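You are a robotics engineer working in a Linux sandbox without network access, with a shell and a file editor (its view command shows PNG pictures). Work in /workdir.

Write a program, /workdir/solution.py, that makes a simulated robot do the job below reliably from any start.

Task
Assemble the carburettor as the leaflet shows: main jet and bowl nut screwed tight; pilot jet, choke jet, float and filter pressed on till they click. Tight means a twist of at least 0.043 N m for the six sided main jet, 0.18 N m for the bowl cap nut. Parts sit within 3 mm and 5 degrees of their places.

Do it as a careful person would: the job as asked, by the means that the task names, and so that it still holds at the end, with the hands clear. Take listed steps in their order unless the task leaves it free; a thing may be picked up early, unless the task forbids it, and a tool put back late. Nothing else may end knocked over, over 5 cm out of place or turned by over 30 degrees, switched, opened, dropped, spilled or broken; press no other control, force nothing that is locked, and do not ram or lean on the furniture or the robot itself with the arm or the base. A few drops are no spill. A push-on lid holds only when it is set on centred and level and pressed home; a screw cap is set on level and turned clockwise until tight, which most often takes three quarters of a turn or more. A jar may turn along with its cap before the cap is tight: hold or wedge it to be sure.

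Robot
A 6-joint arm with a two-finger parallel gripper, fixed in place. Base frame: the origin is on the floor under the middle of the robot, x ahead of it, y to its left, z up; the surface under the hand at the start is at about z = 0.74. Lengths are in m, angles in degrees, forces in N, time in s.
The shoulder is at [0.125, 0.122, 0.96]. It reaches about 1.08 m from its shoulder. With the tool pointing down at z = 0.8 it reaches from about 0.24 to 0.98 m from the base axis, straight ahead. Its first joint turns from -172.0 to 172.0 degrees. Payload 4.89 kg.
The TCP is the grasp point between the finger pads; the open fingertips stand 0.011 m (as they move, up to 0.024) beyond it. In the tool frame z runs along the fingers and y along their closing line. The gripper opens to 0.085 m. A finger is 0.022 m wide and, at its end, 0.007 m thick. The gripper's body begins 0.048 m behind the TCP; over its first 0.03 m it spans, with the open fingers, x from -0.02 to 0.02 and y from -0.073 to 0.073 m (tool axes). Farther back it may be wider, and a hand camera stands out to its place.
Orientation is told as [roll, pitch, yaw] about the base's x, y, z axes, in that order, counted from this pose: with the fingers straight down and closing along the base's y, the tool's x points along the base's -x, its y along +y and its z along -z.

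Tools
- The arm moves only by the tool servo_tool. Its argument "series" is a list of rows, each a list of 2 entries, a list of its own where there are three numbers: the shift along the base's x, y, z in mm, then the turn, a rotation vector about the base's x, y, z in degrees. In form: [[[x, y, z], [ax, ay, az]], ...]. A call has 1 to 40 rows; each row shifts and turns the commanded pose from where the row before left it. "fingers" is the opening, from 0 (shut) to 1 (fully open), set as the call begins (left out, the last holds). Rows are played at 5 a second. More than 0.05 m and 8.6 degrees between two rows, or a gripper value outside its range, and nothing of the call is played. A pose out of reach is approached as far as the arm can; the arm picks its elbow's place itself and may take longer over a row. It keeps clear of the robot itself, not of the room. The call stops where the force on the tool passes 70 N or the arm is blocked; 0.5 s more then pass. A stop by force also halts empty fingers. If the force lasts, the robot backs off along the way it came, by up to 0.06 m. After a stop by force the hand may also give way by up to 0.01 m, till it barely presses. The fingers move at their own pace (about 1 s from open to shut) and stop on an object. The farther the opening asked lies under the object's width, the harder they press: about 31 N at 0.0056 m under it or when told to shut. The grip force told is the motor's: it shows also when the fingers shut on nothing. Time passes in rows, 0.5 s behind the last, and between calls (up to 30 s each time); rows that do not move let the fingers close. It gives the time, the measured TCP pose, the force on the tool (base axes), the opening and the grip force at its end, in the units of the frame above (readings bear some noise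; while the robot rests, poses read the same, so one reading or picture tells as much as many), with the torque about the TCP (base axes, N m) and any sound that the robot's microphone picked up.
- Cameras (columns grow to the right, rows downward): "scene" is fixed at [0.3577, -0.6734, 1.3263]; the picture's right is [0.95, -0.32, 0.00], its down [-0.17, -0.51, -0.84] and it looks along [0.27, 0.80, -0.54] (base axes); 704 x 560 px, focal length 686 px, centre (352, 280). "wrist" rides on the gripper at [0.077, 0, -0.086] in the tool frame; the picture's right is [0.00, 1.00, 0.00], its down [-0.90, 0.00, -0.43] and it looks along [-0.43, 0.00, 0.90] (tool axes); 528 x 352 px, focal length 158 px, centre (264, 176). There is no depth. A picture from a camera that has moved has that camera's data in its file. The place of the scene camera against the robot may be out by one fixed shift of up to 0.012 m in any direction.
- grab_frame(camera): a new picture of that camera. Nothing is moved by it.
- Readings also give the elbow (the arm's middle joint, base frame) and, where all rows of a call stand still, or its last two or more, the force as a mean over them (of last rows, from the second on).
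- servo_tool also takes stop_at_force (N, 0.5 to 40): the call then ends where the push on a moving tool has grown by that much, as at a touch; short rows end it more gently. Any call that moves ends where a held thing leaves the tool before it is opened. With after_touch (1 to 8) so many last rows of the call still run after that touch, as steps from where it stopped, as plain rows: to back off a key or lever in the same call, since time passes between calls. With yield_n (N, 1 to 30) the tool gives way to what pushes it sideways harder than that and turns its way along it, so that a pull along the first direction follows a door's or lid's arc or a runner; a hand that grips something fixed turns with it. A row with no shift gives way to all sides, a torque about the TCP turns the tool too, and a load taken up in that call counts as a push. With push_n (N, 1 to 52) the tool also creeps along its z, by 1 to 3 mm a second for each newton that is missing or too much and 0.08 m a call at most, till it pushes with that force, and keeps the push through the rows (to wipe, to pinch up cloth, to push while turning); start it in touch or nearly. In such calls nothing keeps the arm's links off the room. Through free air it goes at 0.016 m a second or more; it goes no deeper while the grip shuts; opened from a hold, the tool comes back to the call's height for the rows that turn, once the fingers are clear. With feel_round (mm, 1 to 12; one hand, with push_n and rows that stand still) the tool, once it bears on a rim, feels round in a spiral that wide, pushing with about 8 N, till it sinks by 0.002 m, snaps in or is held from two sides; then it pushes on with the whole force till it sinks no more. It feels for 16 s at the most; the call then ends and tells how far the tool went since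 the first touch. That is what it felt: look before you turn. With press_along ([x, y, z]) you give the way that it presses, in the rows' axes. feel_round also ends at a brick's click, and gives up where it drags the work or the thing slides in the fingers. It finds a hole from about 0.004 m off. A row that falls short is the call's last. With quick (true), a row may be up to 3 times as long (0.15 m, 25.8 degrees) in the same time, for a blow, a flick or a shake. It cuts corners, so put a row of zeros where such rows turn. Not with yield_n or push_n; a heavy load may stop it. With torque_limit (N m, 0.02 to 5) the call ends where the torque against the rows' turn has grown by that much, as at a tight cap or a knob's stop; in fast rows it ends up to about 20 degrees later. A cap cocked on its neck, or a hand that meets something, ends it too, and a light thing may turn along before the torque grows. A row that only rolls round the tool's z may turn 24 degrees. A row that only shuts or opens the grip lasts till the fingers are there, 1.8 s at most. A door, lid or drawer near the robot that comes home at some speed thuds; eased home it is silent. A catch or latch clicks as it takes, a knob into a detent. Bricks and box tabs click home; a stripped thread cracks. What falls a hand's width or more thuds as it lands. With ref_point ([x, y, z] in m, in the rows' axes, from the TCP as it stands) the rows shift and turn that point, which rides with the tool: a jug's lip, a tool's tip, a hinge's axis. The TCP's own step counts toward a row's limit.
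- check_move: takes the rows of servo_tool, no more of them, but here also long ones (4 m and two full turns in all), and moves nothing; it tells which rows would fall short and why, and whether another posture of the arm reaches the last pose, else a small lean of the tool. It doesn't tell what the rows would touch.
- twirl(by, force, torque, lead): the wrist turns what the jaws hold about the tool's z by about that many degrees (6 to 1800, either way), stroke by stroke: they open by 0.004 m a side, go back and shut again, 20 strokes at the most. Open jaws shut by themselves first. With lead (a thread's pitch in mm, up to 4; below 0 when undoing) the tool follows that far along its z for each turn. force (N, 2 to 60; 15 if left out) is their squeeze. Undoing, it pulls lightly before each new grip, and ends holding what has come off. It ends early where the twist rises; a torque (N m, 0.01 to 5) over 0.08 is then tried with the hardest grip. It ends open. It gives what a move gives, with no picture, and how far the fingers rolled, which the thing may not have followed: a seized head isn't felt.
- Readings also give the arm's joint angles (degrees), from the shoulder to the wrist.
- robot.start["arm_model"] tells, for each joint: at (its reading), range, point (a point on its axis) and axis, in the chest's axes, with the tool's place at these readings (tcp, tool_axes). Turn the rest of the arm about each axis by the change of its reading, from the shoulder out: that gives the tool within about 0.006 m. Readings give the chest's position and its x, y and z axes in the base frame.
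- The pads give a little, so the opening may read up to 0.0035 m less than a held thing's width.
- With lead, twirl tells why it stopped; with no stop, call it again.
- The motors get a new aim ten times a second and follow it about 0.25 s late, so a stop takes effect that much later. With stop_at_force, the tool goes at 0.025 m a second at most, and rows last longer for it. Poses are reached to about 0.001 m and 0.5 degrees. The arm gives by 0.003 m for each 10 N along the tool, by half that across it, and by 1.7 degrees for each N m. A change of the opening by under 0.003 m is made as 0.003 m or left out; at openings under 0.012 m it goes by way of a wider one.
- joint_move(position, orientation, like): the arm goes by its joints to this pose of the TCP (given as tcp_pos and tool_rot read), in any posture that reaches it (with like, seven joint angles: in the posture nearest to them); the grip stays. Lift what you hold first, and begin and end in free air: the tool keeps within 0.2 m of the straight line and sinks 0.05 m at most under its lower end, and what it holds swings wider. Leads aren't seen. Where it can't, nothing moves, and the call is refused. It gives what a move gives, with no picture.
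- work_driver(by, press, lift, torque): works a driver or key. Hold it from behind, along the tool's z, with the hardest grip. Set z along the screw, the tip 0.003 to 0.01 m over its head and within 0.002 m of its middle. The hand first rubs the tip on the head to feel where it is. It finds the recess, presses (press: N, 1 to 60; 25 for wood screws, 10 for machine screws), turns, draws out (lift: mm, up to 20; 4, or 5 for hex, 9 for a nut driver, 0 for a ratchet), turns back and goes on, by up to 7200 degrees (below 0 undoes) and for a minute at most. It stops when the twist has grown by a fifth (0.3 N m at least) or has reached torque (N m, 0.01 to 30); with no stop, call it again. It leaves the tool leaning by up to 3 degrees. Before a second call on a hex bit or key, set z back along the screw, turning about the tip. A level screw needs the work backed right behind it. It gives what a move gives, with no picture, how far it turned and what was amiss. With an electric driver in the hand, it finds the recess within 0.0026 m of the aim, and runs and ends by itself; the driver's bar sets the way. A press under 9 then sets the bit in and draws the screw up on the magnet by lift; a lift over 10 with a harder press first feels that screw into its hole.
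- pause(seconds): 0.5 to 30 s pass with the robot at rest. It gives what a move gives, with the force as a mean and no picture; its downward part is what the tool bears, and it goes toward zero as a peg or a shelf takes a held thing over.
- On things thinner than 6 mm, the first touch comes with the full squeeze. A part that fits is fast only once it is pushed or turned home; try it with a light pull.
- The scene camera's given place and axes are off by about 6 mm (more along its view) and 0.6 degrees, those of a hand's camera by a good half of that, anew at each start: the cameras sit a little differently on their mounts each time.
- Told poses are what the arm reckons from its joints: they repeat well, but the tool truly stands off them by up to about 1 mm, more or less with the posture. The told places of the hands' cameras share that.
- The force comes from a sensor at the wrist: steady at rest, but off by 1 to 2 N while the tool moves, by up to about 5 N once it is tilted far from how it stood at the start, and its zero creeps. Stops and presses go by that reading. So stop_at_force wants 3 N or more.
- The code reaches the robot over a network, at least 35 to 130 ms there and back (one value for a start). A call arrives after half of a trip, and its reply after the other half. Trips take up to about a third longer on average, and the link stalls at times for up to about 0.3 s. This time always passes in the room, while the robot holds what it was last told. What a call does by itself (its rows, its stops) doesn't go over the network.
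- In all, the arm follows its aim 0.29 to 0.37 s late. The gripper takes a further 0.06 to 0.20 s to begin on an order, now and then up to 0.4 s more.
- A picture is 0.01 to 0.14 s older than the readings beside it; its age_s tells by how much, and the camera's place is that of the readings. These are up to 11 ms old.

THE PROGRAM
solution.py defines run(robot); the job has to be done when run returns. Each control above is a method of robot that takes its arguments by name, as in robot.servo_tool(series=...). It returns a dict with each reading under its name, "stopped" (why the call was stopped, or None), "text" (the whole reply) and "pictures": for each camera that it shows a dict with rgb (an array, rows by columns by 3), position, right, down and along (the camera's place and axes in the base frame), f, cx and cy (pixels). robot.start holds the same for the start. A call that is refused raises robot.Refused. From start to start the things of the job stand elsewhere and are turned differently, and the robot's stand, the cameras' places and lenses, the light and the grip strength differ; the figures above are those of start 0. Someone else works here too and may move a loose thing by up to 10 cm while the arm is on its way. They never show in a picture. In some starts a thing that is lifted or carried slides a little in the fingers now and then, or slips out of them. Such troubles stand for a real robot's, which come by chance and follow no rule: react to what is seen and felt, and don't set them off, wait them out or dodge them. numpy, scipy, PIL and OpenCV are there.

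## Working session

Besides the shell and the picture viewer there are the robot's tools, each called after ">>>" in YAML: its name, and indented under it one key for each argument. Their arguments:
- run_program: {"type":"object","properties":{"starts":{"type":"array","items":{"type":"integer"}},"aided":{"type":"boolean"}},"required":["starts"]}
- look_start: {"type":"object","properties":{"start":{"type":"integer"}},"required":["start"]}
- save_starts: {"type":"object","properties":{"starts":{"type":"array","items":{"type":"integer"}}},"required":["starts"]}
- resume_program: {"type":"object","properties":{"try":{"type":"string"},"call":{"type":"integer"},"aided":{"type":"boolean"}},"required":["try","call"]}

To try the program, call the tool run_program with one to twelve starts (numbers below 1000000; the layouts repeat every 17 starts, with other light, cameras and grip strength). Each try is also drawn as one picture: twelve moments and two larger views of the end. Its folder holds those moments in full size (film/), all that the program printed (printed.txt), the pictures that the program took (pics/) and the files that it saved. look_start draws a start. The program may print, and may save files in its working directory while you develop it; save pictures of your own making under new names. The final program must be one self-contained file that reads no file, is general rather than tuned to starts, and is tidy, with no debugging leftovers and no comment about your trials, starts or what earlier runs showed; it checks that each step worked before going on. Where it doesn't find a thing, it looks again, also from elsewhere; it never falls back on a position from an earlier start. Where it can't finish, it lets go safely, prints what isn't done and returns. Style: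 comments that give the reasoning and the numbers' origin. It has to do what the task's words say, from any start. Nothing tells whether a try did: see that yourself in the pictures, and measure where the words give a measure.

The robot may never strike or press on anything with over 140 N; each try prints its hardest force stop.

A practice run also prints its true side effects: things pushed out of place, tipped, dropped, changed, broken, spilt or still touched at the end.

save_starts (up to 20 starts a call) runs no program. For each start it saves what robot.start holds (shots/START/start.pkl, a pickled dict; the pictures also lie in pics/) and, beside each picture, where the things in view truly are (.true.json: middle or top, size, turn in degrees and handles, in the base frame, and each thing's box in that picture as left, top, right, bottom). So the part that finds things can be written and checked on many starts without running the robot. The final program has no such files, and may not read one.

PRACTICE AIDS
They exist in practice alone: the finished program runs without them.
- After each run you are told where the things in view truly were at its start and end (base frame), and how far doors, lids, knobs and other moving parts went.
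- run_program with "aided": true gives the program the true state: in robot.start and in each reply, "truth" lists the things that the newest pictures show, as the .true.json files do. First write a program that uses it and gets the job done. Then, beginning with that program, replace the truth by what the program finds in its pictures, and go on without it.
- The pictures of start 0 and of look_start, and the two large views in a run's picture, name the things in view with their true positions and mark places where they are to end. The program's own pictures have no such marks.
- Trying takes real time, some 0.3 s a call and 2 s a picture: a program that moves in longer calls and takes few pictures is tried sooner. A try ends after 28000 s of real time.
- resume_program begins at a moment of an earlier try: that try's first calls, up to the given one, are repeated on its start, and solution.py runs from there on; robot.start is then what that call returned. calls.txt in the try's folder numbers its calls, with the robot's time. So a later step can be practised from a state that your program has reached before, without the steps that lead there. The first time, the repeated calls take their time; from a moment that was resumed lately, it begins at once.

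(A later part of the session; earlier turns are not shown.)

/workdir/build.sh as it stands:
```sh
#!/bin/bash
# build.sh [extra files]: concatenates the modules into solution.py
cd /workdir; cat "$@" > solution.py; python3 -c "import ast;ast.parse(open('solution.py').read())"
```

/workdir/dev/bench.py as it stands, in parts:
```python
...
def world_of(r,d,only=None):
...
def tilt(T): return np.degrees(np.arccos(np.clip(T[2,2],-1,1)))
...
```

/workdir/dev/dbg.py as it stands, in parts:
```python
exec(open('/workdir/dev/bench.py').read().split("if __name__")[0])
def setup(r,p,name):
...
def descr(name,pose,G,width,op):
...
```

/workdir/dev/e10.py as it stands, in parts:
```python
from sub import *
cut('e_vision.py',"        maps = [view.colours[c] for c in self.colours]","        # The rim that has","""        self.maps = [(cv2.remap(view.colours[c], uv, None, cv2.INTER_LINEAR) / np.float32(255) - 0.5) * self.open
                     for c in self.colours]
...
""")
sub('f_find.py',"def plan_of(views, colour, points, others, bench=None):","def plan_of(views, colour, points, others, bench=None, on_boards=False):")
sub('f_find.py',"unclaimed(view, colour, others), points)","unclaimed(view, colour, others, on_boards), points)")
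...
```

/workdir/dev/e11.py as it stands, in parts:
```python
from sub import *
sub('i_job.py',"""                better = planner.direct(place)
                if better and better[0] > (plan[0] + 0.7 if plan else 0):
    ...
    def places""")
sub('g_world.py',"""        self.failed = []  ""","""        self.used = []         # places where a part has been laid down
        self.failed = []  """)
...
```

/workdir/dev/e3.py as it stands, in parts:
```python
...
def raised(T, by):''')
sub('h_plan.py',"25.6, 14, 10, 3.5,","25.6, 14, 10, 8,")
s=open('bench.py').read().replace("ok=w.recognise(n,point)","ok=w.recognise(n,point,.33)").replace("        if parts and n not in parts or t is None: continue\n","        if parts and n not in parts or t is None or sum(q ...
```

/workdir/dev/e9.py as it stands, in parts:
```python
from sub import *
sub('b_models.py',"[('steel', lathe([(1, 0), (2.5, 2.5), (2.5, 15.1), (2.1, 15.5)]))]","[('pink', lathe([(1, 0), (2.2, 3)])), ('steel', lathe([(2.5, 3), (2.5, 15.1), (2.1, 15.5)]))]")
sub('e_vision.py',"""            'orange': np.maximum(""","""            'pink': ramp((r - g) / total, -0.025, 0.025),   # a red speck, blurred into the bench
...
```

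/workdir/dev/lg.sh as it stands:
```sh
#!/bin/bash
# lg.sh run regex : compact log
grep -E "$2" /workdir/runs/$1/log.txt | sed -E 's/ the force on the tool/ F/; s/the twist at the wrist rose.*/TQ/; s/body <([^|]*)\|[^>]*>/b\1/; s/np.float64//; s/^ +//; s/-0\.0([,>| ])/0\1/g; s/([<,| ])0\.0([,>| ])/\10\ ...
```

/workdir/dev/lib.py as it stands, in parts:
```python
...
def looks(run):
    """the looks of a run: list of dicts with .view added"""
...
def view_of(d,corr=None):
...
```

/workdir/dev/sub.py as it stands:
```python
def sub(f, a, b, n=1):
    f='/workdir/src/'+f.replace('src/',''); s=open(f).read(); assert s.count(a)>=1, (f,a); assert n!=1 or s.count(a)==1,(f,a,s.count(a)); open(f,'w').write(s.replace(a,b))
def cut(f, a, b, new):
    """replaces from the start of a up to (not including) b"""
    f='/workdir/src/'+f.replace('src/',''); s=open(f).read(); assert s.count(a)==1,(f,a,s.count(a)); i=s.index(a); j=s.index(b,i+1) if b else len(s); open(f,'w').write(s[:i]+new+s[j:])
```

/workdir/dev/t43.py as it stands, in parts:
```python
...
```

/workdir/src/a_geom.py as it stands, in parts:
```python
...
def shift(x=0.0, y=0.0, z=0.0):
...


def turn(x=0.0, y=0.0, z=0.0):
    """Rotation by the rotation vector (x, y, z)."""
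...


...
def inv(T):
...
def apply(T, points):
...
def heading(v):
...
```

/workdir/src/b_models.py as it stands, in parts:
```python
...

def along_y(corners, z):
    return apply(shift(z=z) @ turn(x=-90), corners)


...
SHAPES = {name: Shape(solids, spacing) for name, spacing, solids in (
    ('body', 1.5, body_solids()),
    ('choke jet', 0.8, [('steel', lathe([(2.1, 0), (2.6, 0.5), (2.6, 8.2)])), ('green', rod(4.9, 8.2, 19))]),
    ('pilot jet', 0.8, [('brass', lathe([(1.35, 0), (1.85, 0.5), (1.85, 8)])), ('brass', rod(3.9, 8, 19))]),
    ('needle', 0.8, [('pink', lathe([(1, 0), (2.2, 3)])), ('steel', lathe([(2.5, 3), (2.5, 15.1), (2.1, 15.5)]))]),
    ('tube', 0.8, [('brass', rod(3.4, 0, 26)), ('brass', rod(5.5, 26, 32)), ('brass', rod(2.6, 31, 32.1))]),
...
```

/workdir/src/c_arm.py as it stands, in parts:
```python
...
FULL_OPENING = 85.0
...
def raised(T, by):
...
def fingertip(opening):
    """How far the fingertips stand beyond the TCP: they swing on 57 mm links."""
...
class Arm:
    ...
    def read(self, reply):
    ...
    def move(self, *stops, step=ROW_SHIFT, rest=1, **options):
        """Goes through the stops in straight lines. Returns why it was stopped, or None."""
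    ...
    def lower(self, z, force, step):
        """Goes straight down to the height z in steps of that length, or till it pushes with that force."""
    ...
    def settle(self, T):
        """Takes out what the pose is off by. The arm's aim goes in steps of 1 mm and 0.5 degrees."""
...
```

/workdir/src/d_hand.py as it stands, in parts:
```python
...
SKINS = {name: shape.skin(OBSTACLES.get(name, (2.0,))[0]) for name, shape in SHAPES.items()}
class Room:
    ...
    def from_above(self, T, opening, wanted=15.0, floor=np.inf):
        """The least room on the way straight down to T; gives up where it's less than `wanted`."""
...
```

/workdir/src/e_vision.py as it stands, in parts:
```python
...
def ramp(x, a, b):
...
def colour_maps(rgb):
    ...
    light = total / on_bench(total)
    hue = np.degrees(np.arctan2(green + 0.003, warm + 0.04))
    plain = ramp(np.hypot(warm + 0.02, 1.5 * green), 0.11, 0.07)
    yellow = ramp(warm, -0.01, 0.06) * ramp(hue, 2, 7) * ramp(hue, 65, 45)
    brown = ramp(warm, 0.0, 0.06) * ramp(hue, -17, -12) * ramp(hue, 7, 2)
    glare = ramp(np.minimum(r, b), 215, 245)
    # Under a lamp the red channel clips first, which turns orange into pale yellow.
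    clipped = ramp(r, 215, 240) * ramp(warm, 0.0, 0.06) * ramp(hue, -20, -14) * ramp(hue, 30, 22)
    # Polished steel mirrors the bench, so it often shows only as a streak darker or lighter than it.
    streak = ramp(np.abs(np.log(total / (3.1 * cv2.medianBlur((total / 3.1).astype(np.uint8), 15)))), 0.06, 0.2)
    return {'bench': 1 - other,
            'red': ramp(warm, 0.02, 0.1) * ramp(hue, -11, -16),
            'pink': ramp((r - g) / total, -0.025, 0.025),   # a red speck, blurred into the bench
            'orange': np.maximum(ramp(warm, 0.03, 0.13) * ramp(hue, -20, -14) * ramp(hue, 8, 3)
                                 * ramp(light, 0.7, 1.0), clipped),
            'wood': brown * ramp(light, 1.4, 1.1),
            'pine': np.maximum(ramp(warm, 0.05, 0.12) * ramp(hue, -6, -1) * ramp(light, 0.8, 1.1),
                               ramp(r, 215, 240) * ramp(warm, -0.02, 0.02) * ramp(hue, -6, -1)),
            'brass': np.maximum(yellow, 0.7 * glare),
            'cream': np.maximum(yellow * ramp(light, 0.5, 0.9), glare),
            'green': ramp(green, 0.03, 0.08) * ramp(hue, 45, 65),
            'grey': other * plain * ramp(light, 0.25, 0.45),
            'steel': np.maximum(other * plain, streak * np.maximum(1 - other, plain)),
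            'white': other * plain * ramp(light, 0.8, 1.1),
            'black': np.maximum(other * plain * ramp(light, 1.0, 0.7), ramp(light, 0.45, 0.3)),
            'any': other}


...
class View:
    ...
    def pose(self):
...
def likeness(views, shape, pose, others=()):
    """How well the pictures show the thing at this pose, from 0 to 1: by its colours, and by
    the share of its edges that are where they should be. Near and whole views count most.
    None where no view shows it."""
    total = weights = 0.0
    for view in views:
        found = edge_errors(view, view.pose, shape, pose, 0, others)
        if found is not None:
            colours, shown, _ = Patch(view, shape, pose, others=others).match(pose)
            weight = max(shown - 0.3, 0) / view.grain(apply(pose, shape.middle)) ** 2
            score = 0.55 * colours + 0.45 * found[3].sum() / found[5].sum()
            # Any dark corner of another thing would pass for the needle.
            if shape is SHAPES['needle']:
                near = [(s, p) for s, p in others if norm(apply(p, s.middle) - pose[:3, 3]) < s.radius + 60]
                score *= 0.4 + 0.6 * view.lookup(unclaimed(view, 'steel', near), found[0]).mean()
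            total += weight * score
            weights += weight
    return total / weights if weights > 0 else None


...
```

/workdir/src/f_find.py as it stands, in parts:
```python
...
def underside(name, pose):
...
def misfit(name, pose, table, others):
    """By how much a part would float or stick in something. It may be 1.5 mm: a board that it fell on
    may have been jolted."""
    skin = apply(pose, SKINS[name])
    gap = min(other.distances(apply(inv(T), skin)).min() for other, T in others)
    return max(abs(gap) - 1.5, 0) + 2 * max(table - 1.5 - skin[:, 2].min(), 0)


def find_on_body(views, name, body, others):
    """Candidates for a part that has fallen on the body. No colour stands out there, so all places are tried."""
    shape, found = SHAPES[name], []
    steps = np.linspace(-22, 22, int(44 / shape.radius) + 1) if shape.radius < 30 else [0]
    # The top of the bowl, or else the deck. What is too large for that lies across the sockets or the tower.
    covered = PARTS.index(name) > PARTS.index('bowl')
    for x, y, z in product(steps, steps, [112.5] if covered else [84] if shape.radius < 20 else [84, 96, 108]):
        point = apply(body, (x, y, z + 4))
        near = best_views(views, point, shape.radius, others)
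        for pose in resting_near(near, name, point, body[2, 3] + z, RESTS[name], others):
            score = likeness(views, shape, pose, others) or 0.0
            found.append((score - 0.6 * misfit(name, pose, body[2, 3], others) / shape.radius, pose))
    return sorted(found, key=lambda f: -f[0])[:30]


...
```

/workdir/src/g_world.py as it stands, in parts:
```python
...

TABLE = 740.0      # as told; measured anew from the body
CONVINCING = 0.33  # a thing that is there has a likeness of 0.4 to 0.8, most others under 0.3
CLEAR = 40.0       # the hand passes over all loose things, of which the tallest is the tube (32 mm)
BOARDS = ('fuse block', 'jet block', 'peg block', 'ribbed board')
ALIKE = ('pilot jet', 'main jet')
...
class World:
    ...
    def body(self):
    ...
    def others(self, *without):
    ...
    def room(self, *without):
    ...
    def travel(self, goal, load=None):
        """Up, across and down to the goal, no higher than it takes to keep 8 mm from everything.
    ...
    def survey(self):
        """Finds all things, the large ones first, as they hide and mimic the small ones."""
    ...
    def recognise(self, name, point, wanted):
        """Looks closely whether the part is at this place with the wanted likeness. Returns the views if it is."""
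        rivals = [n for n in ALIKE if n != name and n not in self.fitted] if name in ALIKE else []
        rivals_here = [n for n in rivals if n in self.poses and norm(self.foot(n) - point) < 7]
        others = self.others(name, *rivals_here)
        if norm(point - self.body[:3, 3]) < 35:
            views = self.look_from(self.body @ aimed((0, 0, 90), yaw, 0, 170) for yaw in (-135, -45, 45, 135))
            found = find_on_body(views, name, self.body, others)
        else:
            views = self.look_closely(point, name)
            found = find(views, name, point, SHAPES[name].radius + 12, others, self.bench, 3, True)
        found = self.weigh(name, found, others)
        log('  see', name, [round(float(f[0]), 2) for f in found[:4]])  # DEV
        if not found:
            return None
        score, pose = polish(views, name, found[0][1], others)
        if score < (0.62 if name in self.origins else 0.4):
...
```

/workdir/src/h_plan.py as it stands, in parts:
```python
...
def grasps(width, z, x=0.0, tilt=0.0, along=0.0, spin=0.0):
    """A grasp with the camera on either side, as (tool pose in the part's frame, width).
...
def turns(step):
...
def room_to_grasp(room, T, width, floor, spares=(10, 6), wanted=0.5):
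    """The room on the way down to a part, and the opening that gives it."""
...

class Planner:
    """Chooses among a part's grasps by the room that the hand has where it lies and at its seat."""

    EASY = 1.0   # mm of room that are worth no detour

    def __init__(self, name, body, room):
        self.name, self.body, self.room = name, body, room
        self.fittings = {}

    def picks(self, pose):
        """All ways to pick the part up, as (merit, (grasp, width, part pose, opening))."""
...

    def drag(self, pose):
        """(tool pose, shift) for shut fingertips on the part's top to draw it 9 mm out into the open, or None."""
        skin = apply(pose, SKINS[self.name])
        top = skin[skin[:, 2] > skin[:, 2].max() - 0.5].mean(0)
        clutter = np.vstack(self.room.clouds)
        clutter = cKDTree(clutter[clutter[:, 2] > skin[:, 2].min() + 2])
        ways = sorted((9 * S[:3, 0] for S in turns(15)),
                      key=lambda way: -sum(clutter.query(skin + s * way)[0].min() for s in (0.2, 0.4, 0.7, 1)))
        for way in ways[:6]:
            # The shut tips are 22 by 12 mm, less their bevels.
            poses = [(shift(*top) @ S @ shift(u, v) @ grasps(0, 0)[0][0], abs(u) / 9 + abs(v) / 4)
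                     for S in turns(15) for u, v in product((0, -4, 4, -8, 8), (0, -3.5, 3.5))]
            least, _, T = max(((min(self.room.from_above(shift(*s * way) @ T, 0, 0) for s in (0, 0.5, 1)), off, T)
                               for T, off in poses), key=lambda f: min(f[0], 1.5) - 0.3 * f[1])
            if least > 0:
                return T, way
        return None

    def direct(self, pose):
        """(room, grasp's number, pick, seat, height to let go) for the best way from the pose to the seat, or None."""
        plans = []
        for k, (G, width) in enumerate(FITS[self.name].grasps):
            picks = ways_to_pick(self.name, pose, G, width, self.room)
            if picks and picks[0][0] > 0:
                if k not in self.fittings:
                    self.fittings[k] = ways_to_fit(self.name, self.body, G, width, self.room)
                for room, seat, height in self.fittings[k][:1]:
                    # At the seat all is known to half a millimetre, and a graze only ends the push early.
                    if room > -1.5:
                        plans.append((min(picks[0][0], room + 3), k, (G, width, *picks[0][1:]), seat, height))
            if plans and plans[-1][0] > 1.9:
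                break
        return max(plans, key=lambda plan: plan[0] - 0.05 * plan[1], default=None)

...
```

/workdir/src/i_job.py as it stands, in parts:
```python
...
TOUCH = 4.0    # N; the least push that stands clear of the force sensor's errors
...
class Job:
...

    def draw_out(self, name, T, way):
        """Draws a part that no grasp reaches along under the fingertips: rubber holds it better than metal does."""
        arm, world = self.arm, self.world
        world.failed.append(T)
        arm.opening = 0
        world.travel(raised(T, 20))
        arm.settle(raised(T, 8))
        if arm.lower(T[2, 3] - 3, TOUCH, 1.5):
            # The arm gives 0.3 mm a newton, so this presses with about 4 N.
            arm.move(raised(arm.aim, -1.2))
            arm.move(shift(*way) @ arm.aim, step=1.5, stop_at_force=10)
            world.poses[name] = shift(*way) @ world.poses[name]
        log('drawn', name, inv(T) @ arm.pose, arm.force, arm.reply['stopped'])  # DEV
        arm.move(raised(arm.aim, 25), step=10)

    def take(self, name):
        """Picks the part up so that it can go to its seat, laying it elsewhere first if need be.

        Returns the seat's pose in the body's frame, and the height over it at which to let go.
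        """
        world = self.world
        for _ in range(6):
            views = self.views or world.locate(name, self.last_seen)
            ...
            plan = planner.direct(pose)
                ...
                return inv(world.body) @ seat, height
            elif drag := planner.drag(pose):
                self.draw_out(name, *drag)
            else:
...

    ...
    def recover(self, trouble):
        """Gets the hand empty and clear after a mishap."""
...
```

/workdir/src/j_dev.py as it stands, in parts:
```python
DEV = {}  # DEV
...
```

View /workdir/v/deck.png

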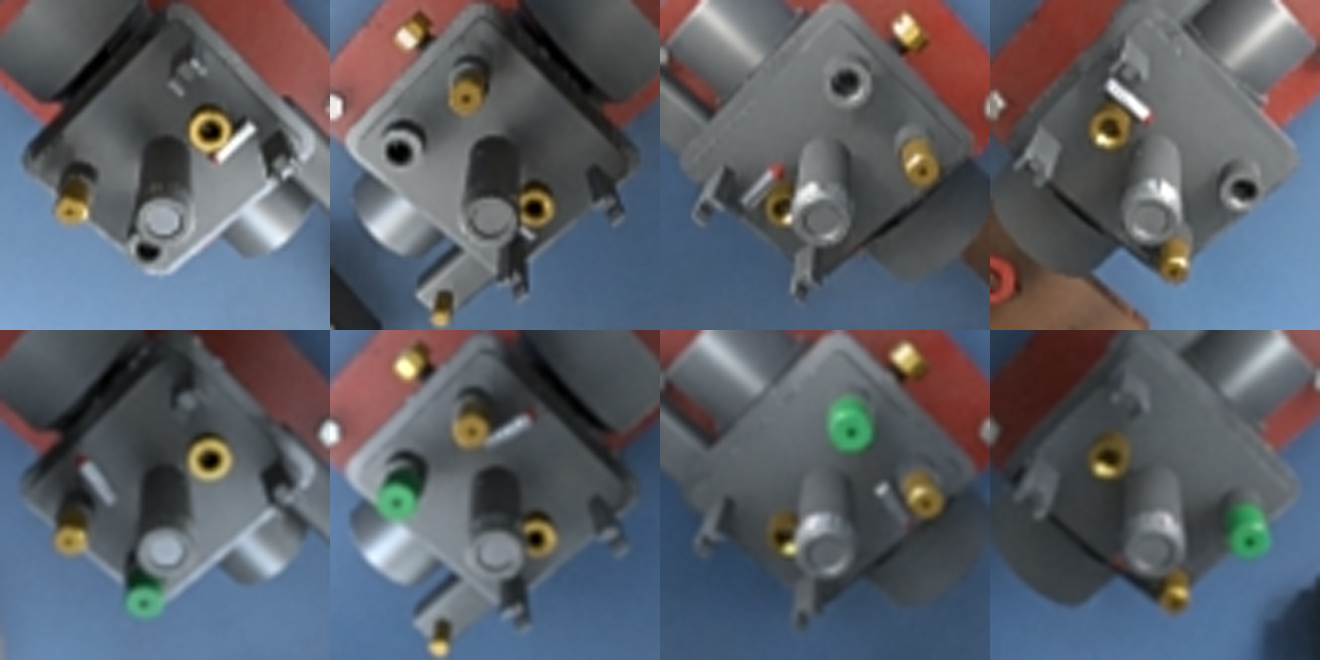

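```bash
cd /workdir && python3 - <<'EOF'
import sys; sys.path.insert(0,'/workdir/dev')
from sub import *
sub('e_vision.py',"""            'steel': np.maximum(other * plain, streak * np.maximum(1 - other, plain)),
""","""            'steel': np.maximum(other * plain * ramp(cv2.GaussianBlur(other, (0, 0), 6), 0.95, 0.8),
                                streak * np.maximum(1 - other, plain)),
""")
sub('e_vision.py',"# Polished steel mirrors the bench, so it often shows only as a streak darker or lighter than it.","# Polished steel mirrors what it lies on, so it often shows only as a streak darker or lighter than that.")
sub('e_vision.py',"""            # Any dark corner of another thing would pass for the needle.
            if shape is SHAPES['needle']:
""","""            # Down on the bench, any dark corner of another thing would pass for the needle.
            if shape is SHAPES['needle'] and pose[2, 3] < TABLE + 60:
""")
sub('g_world.py',"TABLE = 740.0      # as told; measured anew from the body\n","")
sub('b_models.py',"def along_y(corners, z):","TABLE = 740.0  # as told; measured anew from the body\n\n\ndef along_y(corners, z):")
sub('f_find.py',"""            score = likeness(views, shape, pose, others) or 0.0
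            found.append((score - 0.6 * misfit(name, pose, body[2, 3], others) / shape.radius, pose))
""","""            if misfit(name, pose, body[2, 3], others) < (0.01 if shape.radius < 20 else 6):
                found.append((likeness(views, shape, pose, others) or 0.0, pose))
""")
EOF
cd dev; cat > t46.py <<'EOF'
exec(open('/workdir/dev/dbg.py').read())
cases_=[('049_start4',150,'needle',(16,-7,86)),('049_start6',110,'needle',(-10,16,86)),('049_start6',64,'pilot jet',None),('049_start6',86,'pilot jet',None),('049_start4',408,'main jet',(-4,15,87)),('049_start4',130,'needle',None),('049_start6',308,'main jet',(10,9,87)),('049_start6',275,'tube',(-11,-16,87))]
for r,p,name,c in cases_[int(sys.argv[1])::2]:
    L=looks(r); d=L[p+3]; w=world_of(r,d); w.origins=d['origins']; w.first_views=[view_of(x,d['corr']) for x in L[1:16]]; w.poses.pop(name,None)
    V=[view_of(L[p+k]) for k in range(4)]; w.look_from=lambda *a:V; t=time.time(); out=[]
    def log(*a): out.append(a)
    ok=w.recognise(name,w.body[:3,3],.3); o=w.others(name)
    print(r,p,name,c,[a[2] if a[0]=='  see' else np.round(a[1:3],2) for a in out if a[0]!='  rival'],ok and (apply(inv(w.body),apply(w.poses[name],SHAPES[name].middle)).round(),round(tilt(w.poses[name])),round(likeness(V,SHAPES[name],w.poses[name],o),2),misfit(name,w.poses[name],w.table,o)),'%.0fs'%(time.time()-t),flush=True)
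EOF
(python3 t46.py 0 & python3 t46.py 1; wait) 2>&1 | sed 's/np.float64//g; s/array//g'
```

```text
049_start6 110 needle (-10, 16, 86) [[0.44, 0.44, 0.43, 0.42]] (([-11.,  16.,  87.]), 90, (0.46), 0) 46s
049_start4 150 needle (16, -7, 86) [[0.4, 0.4, 0.37, 0.33]] (([16., -7., 86.]), 90, (0.44), 0) 46s
049_start6 86 pilot jet None [[0.15, 0.14, 0.11, 0.09]] None 35s
049_start6 64 pilot jet None [[0.17, 0.12, 0.12, 0.07]] None 35s
049_start4 130 needle None [[0.22, 0.2, 0.2, 0.19]] None 41s
049_start4 408 main jet (-4, 15, 87) [[0.49, 0.49, 0.48, 0.48]] (([17., -0., 90.]), 180, (0.49), 0) 63s
049_start6 275 tube (-11, -16, 87) [[0.59, 0.57, 0.4, 0.37]] (([-11., -16.,  89.]), 85, (0.59), 0) 33s
049_start6 308 main jet (10, 9, 87) [[0.51, 0.51, 0.5, 0.5]] (([10., 10., 88.]), 90, (0.51), 0) 28s
```

```bash
cd /workdir && python3 - <<'EOF'
import sys; sys.path.insert(0,'/workdir/dev')
from sub import *
sub('f_find.py',"""    skin = apply(pose, SKINS[name])
    gap = min(""","""    skin = apply(pose, np.vstack([SKINS[name], SHAPES[name].centres]))
    gap = min(""")
sub('g_world.py',"""            found = find_on_body(views, name, self.body, others)
""","""            found, wanted = find_on_body(views, name, self.body, others), min(wanted, 0.35)
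""")
cut('h_plan.py','    def drag(self, pose):','    def direct(self, pose):','''    def nudge(self, pose):
        """(tool pose, shift) by which one finger of the open hand pushes the part out into the open, or None."""
        skin = apply(pose, SKINS[self.name])
        low, clutter = skin[:, 2].min(), np.vstack(self.room.clouds)
        clutter = cKDTree(clutter[clutter[:, 2] > low + 2])
        ways = [(sum(min(clutter.query(skin + s * way)[0].min(), 3) for s in (0.15, 0.3, 0.5, 1)), way)
                for way in (NUDGE * S[:3, 0] for S in turns(15))]

        def landing(tip):
            """How high the fingertip stands when its pad or the backing (on its +y side) bears on the part."""
            x, y, z = apply(inv(tip), skin).T
            return max(z[(np.abs(x) < 11) & (np.abs(y) < 3)].max(initial=0.7),
                       z[(np.abs(x) < 7.5) & (np.abs(y - 6) < 4)].max(initial=0) - 6)

        pushes = []
        for gap, way in sorted(ways, key=lambda f: -f[0])[:6]:
            middle = shift(*skin.mean(0)[:2], low) @ turn(z=heading(way))
            for back, side, S in product(np.arange(0, SHAPES[self.name].radius + 12, 1.5), range(-12, 13, 6), turns(30)):
                tip = middle @ shift(-back, side) @ S
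                height = landing(tip)
                bite = landing(shift(*0.4 * way) @ tip) - height
                if bite > 0.7:
                    pushes.append((gap + min(bite, 3) - 0.1 * abs(side), raised(tip, height), way))
        for _, tip, way in sorted(pushes, key=lambda push: -push[0]):
            for G, width in grasps(FULL_OPENING, 0):
                T = tip @ shift(y=-width / 2 - 3.2) @ G
                if all(self.room.from_above(shift(*s * way) @ T, width, -0.5, low) > -0.5 for s in (0, 0.3, 0.6)):
                    return T, way
        return None

''')
sub('h_plan.py','class Planner:','NUDGE = 9.0  # mm from the tower to where a part on the deck can be pinched\n\n\nclass Planner:')
cut('i_job.py','    def draw_out(self, name, T, way):','    def take(self, name):','''    def push_out(self, name, T, way):
        """Pushes a part that no grasp reaches along with one finger."""
        arm, world = self.arm, self.world
        world.failed.append(T)
        arm.opening = FULL_OPENING
        world.travel(raised(T, 20))
        arm.settle(raised(T, 12))
        arm.lower(T[2, 3] - 1, TOUCH, 1.5)
        log('nudge down', name, inv(T) @ arm.pose, arm.reply['stopped'])  # DEV
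        if arm.pose[2, 3] < T[2, 3] + 3:
            arm.move(shift(*way) @ arm.aim, step=1.5, stop_at_force=8)
            world.poses[name] = shift(*way) @ world.poses[name]
        log('drawn', name, inv(T) @ arm.pose, arm.force, arm.reply['stopped'])  # DEV
        arm.move(raised(arm.aim, 25), step=10)

''')
sub('i_job.py','''            elif drag := planner.drag(pose):
                self.draw_out(name, *drag)''','''            elif nudge := planner.nudge(pose):
                self.push_out(name, *nudge)''')
EOF
cd dev; sed -i "s|ms=\[m for m,_ in pl.picks(P)\]; out.append.*|ms=list(islice(pl.picks(P),1)); t=time.time(); n=ms or pl.nudge(P); out.append('(%.0f,%.0f)%s'%(x,y,'P' if ms else 'NONE' if n is None else 'n%.0f/z%.0f/%.0fs'%(heading(inv(w.body)[:3,:3]@n[1]),apply(n[0],(0,0,fingertip(85)))[2]-w.table-84,time.time()-t)))|" t43.py; (timeout 570 python3 t43.py choke_jet needle main_jet & timeout 570 python3 t43.py pilot_jet tube; wait)
```

```text
pilot jet (15,-24)P (2,21)n45/z2/0s (-18,24)P (5,18)P (0,13)n60/z5/8s (0,23)P (2,17)n45/z4/2s (1,22)P (-4,-21)P (4,-14)n-150/z2/8s (-2,-23)P (17,14)P
choke jet (15,-24)P (2,21)n45/z6/3s (-18,24)P (5,18)P (0,13)n60/z7/6s (0,23)P (2,17)P (1,22)P (-4,-21)P (4,-14)n-120/z8/8s (-2,-23)P (14,-12)P
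tube (-23,-23)P (14,-12)P (-11,21)P (10,16)P (-9,18)P (-9,-10)P (6,22)n180/z1/1s (-20,2)P (10,-20)n-165/z8/1s (-12,23)P (3,-21)n-165/z8/1s (-22,1)P
needle (-19,1)n30/z1/1s (12,-16)P (-11,21)P (-5,-12)NONE (-11,-0)n-90/z1/0s (10,16)n90/z1/2s (-9,18)P (-1,23)P (13,-20)P (6,16)n60/z1/6s (-9,-10)n120/z1/1s (6,22)P
main jet (-20,2)n-15/z1/8s (6,14)n120/z5/12s (4,-13)n-60/z5/12s (10,-20)P (27,-4)n-15/z5/6s (-14,-1)n105/z1/4s (9,-22)P (27,2)n30/z3/10s (9,-12)NONE (-12,23)P (3,-21)P (-0,17)n-0/z5/0s
```

```bash
cd /workdir && cat > dev/one.py <<'EOF'
def assemble(job):
    job.world.survey(); name = open('/workdir/dev/resume.txt').read().split()[1].replace('_', ' ')
    job.world.poses.pop(name, None); job.world.leads[name] = [job.world.body[:3, 3]]; job.last_seen = job.world.body[:3, 3]
    patience = 4
    while patience > 0:
        try: job.take(name); log('GOT', name, job.world.told(name, job.arm.pose @ inv(job.held[1]))); return
        except Trouble as e: log('TROUBLE', name, e); patience -= 5 if isinstance(e, Lost) else 1; job.recover(e)
Job.assemble = assemble
EOF
cat > dev/callof.sh <<'EOF'
#!/bin/bash
# callof.sh RUN picture : call number of that picture
grep grab_frame /workdir/runs/$1/calls.txt | sed -n "$2p"
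EOF
chmod +x dev/callof.sh; dev/callof.sh 048_start110 61; dev/callof.sh 049_start6 308;  dev/callof.sh 049_start6 110; dev/callof.sh 049_start4 22; echo "048_start110 main_jet" > dev/resume.txt; ./build.sh src/[a-j]_*.py dev/one.py
```

```text
218 447.6 s grab_frame
802 2050.4 s grab_frame
343 906.0 s grab_frame
51 109.9 s grab_frame
```

>>> resume_program:
  try: "048_start110"
  call: 218
  aided: true

```text
start 110: the program ran to its end; ended at 680 s after 66 calls; force stops 0; side effects: main jet is still touched; picture: runs/050_start110/film.png
truly, at the start (base frame, m): emulsion tube middle [0.702, 0.057, 0.756], turned -37.0 degrees; bowl gasket middle [0.647, -0.185, 0.755], turned -100.0 degrees; drilled float bowl middle [0.773, -0.303, 0.756], turned 99.0 degrees; fibre washer middle [0.547, 0.07, 0.758], turned -75.0 degrees; pilot jet middle [0.681, 0.211, 0.744], turned 85.0 degrees; choke jet middle [0.522, -0.158, 0.745], turned 151.0 degrees; six sided main jet middle [0.704, -0.043, 0.744], turned 67.0 degrees; twin float middle [0.627, 0.119, 0.749], turned 88.0 degrees; bowl cap nut middle [0.579, -0.306, 0.751], turned 130.0 degrees; fuel filter middle [0.412, -0.123, 0.751], turned 15.0 degrees; jet block middle [0.512, 0.108, 0.748], turned -75.0 degrees
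truly, at the end (base frame, m): emulsion tube middle [0.6, -0.04, 0.849], turned -35.0 degrees; bowl gasket middle [0.647, -0.185, 0.755], turned -100.0 degrees; drilled float bowl middle [0.773, -0.303, 0.756], turned 99.0 degrees; fibre washer middle [0.547, 0.07, 0.758], turned -75.0 degrees; pilot jet middle [0.579, -0.027, 0.835], turned 82.0 degrees; choke jet middle [0.579, -0.053, 0.835], turned 164.0 degrees; six sided main jet middle [0.479, -0.059, 0.844], turned -31.0 degrees; twin float middle [0.627, 0.119, 0.749], turned 88.0 degrees; bowl cap nut middle [0.579, -0.306, 0.751], turned 130.0 degrees; fuel filter middle [0.412, -0.123, 0.751], turned 15.0 degrees; jet block middle [0.512, 0.108, 0.748], turned -75.0 degrees; ribbed board middle [0.647, -0.185, 0.747], turned -100.0 degrees; peg block middle [0.64, -0.31, 0.748], turned -90.0 degrees; ten amp fuse middle [0.553, -0.44, 0.759], turned -90.0 degrees; fifteen amp fuse middle [0.607, -0.44, 0.759], turned -90.0 degrees; carburettor leaflet middle [0.88, 0.016, 0.873], turned -99.0 degrees
Not fitted: main jet, float, gasket, bowl, washer, nut, filter
```

```bash
cd /workdir && cat > dev/sh.sh <<'EOF'
#!/bin/bash
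# sh.sh RUN [regex] : very compact log
dev/lg.sh $1 "${2:-DROP|plan|nudge|drawn|GOT|GIVEN|TROUBLE|grip}" 170 | grep -v 'skip' | sed -E 's/\|[^>]*>/>/; s/^[0-9]+ //; s/(choke|pilot|main) jet/\1/; s/TRUE /T/; s/ tilt / t/; s/\.[0-9]+([,> ]|$)/\1/g; s/-0([,> ])/0\1/g; s/plan [a-z]+/pl/; s/DROP ([a-z]+) \S+ \S+ ->/DROP \1 ->/; s/GOT.*/GOT/; s/TROUBLE [a-z]+/!/; s/(drawn|down|grip) [a-z]+/\1/' | cut -c1-60 | awk '{printf "%s; ", $0} /GOT|GIVEN/{print ""}' | cut -c1-${3:-900}
EOF
chmod +x dev/sh.sh; dev/sh.sh 050_start110; echo "049_start6 main_jet" > dev/resume.txt
```

```text
p4 pl <-9,-16,88> None T0,0,0 t90; p4 nudge down <0,0,0> None; p4 drawn <9,0,0> 0,0,2 None; p8 pl <-3,-14,88> None T0,-1,0 t90; p8 nudge down <0,0,0> None; p8 drawn <2,7,0> -3,-2,0 None; p12 pl <1,-14,88> None T0,-1,0 t90; p13 grip 12 43; p16 pl <-117,-13,4> ((3.2), 0) T0,0,0 t90; p17 grip 10 43; p18 GOT; 
```

>>> resume_program:
  try: "049_start6"
  call: 802
  aided: true

```text
start 6: the program ran to its end; ended at 2415 s after 90 calls; force stops 0; side effects: none; picture: runs/051_start6/film.png
truly, at the start (base frame, m): float needle middle [0.78, -0.267, 0.748], turned 25.0 degrees; emulsion tube middle [0.603, 0.069, 0.756], turned -5.0 degrees; bowl gasket middle [0.659, -0.329, 0.755], turned -99.0 degrees; drilled float bowl middle [0.598, -0.136, 0.756], turned -129.0 degrees; fibre washer middle [0.746, 0.048, 0.758], turned -93.0 degrees; pilot jet middle [0.844, -0.181, 0.744], turned -98.0 degrees; choke jet middle [0.695, -0.045, 0.745], turned -145.0 degrees; six sided main jet middle [0.68, -0.006, 0.744], turned -102.0 degrees; twin float middle [0.841, 0.01, 0.749], turned -139.0 degrees; bowl cap nut middle [0.6, -0.405, 0.751], turned -43.0 degrees;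 fuel filter middle [0.82, -0.504, 0.751], turned 171.0 degrees
truly, at the end (base frame, m): float needle middle [0.739, -0.124, 0.826], turned 168.0 degrees; emulsion tube middle [0.75, -0.14, 0.849], turned 111.0 degrees; bowl gasket middle [0.659, -0.329, 0.755], turned -99.0 degrees; drilled float bowl middle [0.598, -0.136, 0.756], turned -129.0 degrees; fibre washer middle [0.746, 0.048, 0.758], turned -93.0 degrees; pilot jet middle [0.729, -0.127, 0.835], turned -102.0 degrees; choke jet middle [0.729, -0.153, 0.835], turned -17.0 degrees; six sided main jet middle [0.755, -0.118, 0.828], turned 114.0 degrees; twin float middle [0.841, 0.01, 0.749], turned -139.0 degrees; bowl cap nut middle [0.6, -0.405, 0.751], turned -43.0 degrees; fuel filter middle [0.82, -0.504, 0.751], turned 171.0 degrees; carburettor leaflet middle [1.016, -0.159, 0.873], turned -87.0 degrees; jet block middle [0.723, 0.094, 0.748], turned -93.0 degrees; ribbed board middle [0.659, -0.329, 0.747], turned -99.0 degrees; peg block middle [0.79, -0.41, 0.748], turned -90.0 degrees
Not fitted: needle, main jet, float, gasket, bowl, washer, nut, filter
```

```bash
cd /workdir && dev/sh.sh 051_start6
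```

```text
p4 pl <16,12,88> None T0,0,0 t90; p4 nudge down <0,0,0> None; p4 drawn <9,0,0> -1,-1,4 None; p8 pl <14,17,88> None T0,0,0 t90; p8 nudge down <0,0,-1>  F; p8 drawn <7,4,-2> 0,-1,1 None; p12 pl <10,24,88> None T0,0,0 t90; p13 ! the fingers met something above it; p17 pl <10,23,88> None T0,0,0 t90; p18 ! the fingers met something above it; p22 pl <10,24,88> None T0,0,0 t90; p23 ! the fingers met something above it; p27 pl <10,24,88> None T0,0,0 t90; p28 ! the fingers met something above it; 
```

```bash
cd /workdir; dev/lg.sh 051_start6 'at part' ; dev/lg.sh 049_start4 'at part|plan|met some' | sed -n '/p57/,/p85/p' | cut -c1-100 | head -24; cd dev; cat > t47.py <<'EOF'
exec(open('/workdir/dev/dbg.py').read())
for r,p,name in (('049_start4',57,'choke jet'),('051_start6',12,'main jet')):
    L,w,job,pl=setup(r,p,name); pose=w.poses[name]; ps=sorted(pl.picks(pose),key=lambda f:-f[0]); print(len(ps))
    for m,(G,width,P,op) in ps[:3]: print(round(m,1),descr(name,P,G,width,op),'tip',apply(inv(w.body)@P@G,(0,0,fingertip(width))).round(),'y',(inv(w.body)@P@G)[:3,1].round(2),round(room_to_grasp(pl.room,P@G,width,underside(name,P),(op-width,),-9)[0],1))
EOF
python3 t47.py
```

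```text
2222 p13 at part <-0.1,-0.9,-4.1|-0.1,-0.2,0>  F
2283 p18 at part <0.2,-0.2,-3.8|0.1,0,0.2>  F
2348 p23 at part <-0.2,-0.4,-4.0|0.1,-0.2,-0.4>  F
2411 p28 at part <-0.2,0.2,-3.4|0.1,0,0.3>  F
617 p57 plan choke jet <-15.4,0.7,88.9|-87.1,-55.7,-87.1> None TRUE -1.3,0.4,-0.2 tilt 90
650 p58 at part <0.3,0.4,-7.8|-0.2,0.4,0>  F
650 p58 TROUBLE choke jet the fingers met something above it
672 p62 plan choke jet <-15.3,0.9,88.9|-87.1,-55.7,-87.1> None TRUE -1.3,0.2,-0.2 tilt 90
708 p63 at part <0.2,-0.6,-5.6|-0.1,-0.1,0>  F
708 p63 TROUBLE choke jet the fingers met something above it
731 p67 plan choke jet <-15.3,0.6,88.9|-87.2,-55.6,-87.2> None TRUE -1.4,0.5,-0.2 tilt 90
768 p68 at part <-0.3,-0.1,-6.2|0.1,0.2,0.2>  F
768 p68 TROUBLE choke jet the fingers met something above it
790 p72 plan choke jet <-15.2,0.8,88.9|-86.9,-55.9,-86.9> None TRUE -1.5,0.2,-0.2 tilt 90
819 p73 at part <0,0.8,-7.9|0.2,-0.4,0.1>  F
819 p73 TROUBLE choke jet the fingers met something above it
841 p77 plan choke jet <-14.5,0.5,88.9|-84.3,-58.1,-84.3> None TRUE -1.6,0.3,-0.2 tilt 90
902 p81 plan choke jet <-14.4,1.3,88.9|-86.7,-56.1,-86.7> None TRUE -1.2,-0.3,-0.2 tilt 90
935 p82 at part <0.5,0.2,0.3|0.2,0,0.4>  F
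964 p85 plan choke jet <-108.6,3.0,4.9|-1.8,-90.0,-1.8> ((3.3), 4) TRUE -1.6,-0.3,-0.2 tilt 90
4
-1.0 tilt 0 closing-vs-axis 15 w20.2 op24 part x -0.1..12.1 z-tip -9.5..0.3 tip [-17.  14.  84.] y [-0.64 -0.77  0.  ] -0.0
-1.2 tilt 0 closing-vs-axis 15 w20.2 op24 part x -11.4..0.8 z-tip -9.5..0.3 tip [-16.  14.  84.] y [ 0.64  0.77 -0.  ] -0.3
-1.2 tilt 25 closing-vs-axis 15 w20.2 op24 part x 2.1..14.1 z-tip -9.2..1.7 tip [-19.  16.  89.] y [-0.64 -0.77  0.  ] -0.0
11
0.2 tilt 0 closing-vs-axis 15 w14.0 op18 part x 4.3..16.3 z-tip -8.6..0.3 tip [ 2. 31. 84.] y [-0.98 -0.21 -0.  ] 1.4
0.0 tilt 0 closing-vs-axis 30 w14.5 op21 part x -18.4..-5.5 z-tip -8.6..0.3 tip [ 5. 32. 84.] y [ 1.   -0.05  0.  ] 1.6
-0.8 tilt 0 closing-vs-axis 0 w12.6 op17 part x -11.5..-1.2 z-tip -8.6..0.3 tip [ 2. 27. 84.] y [0.89 0.45 0.  ] -0.2
```

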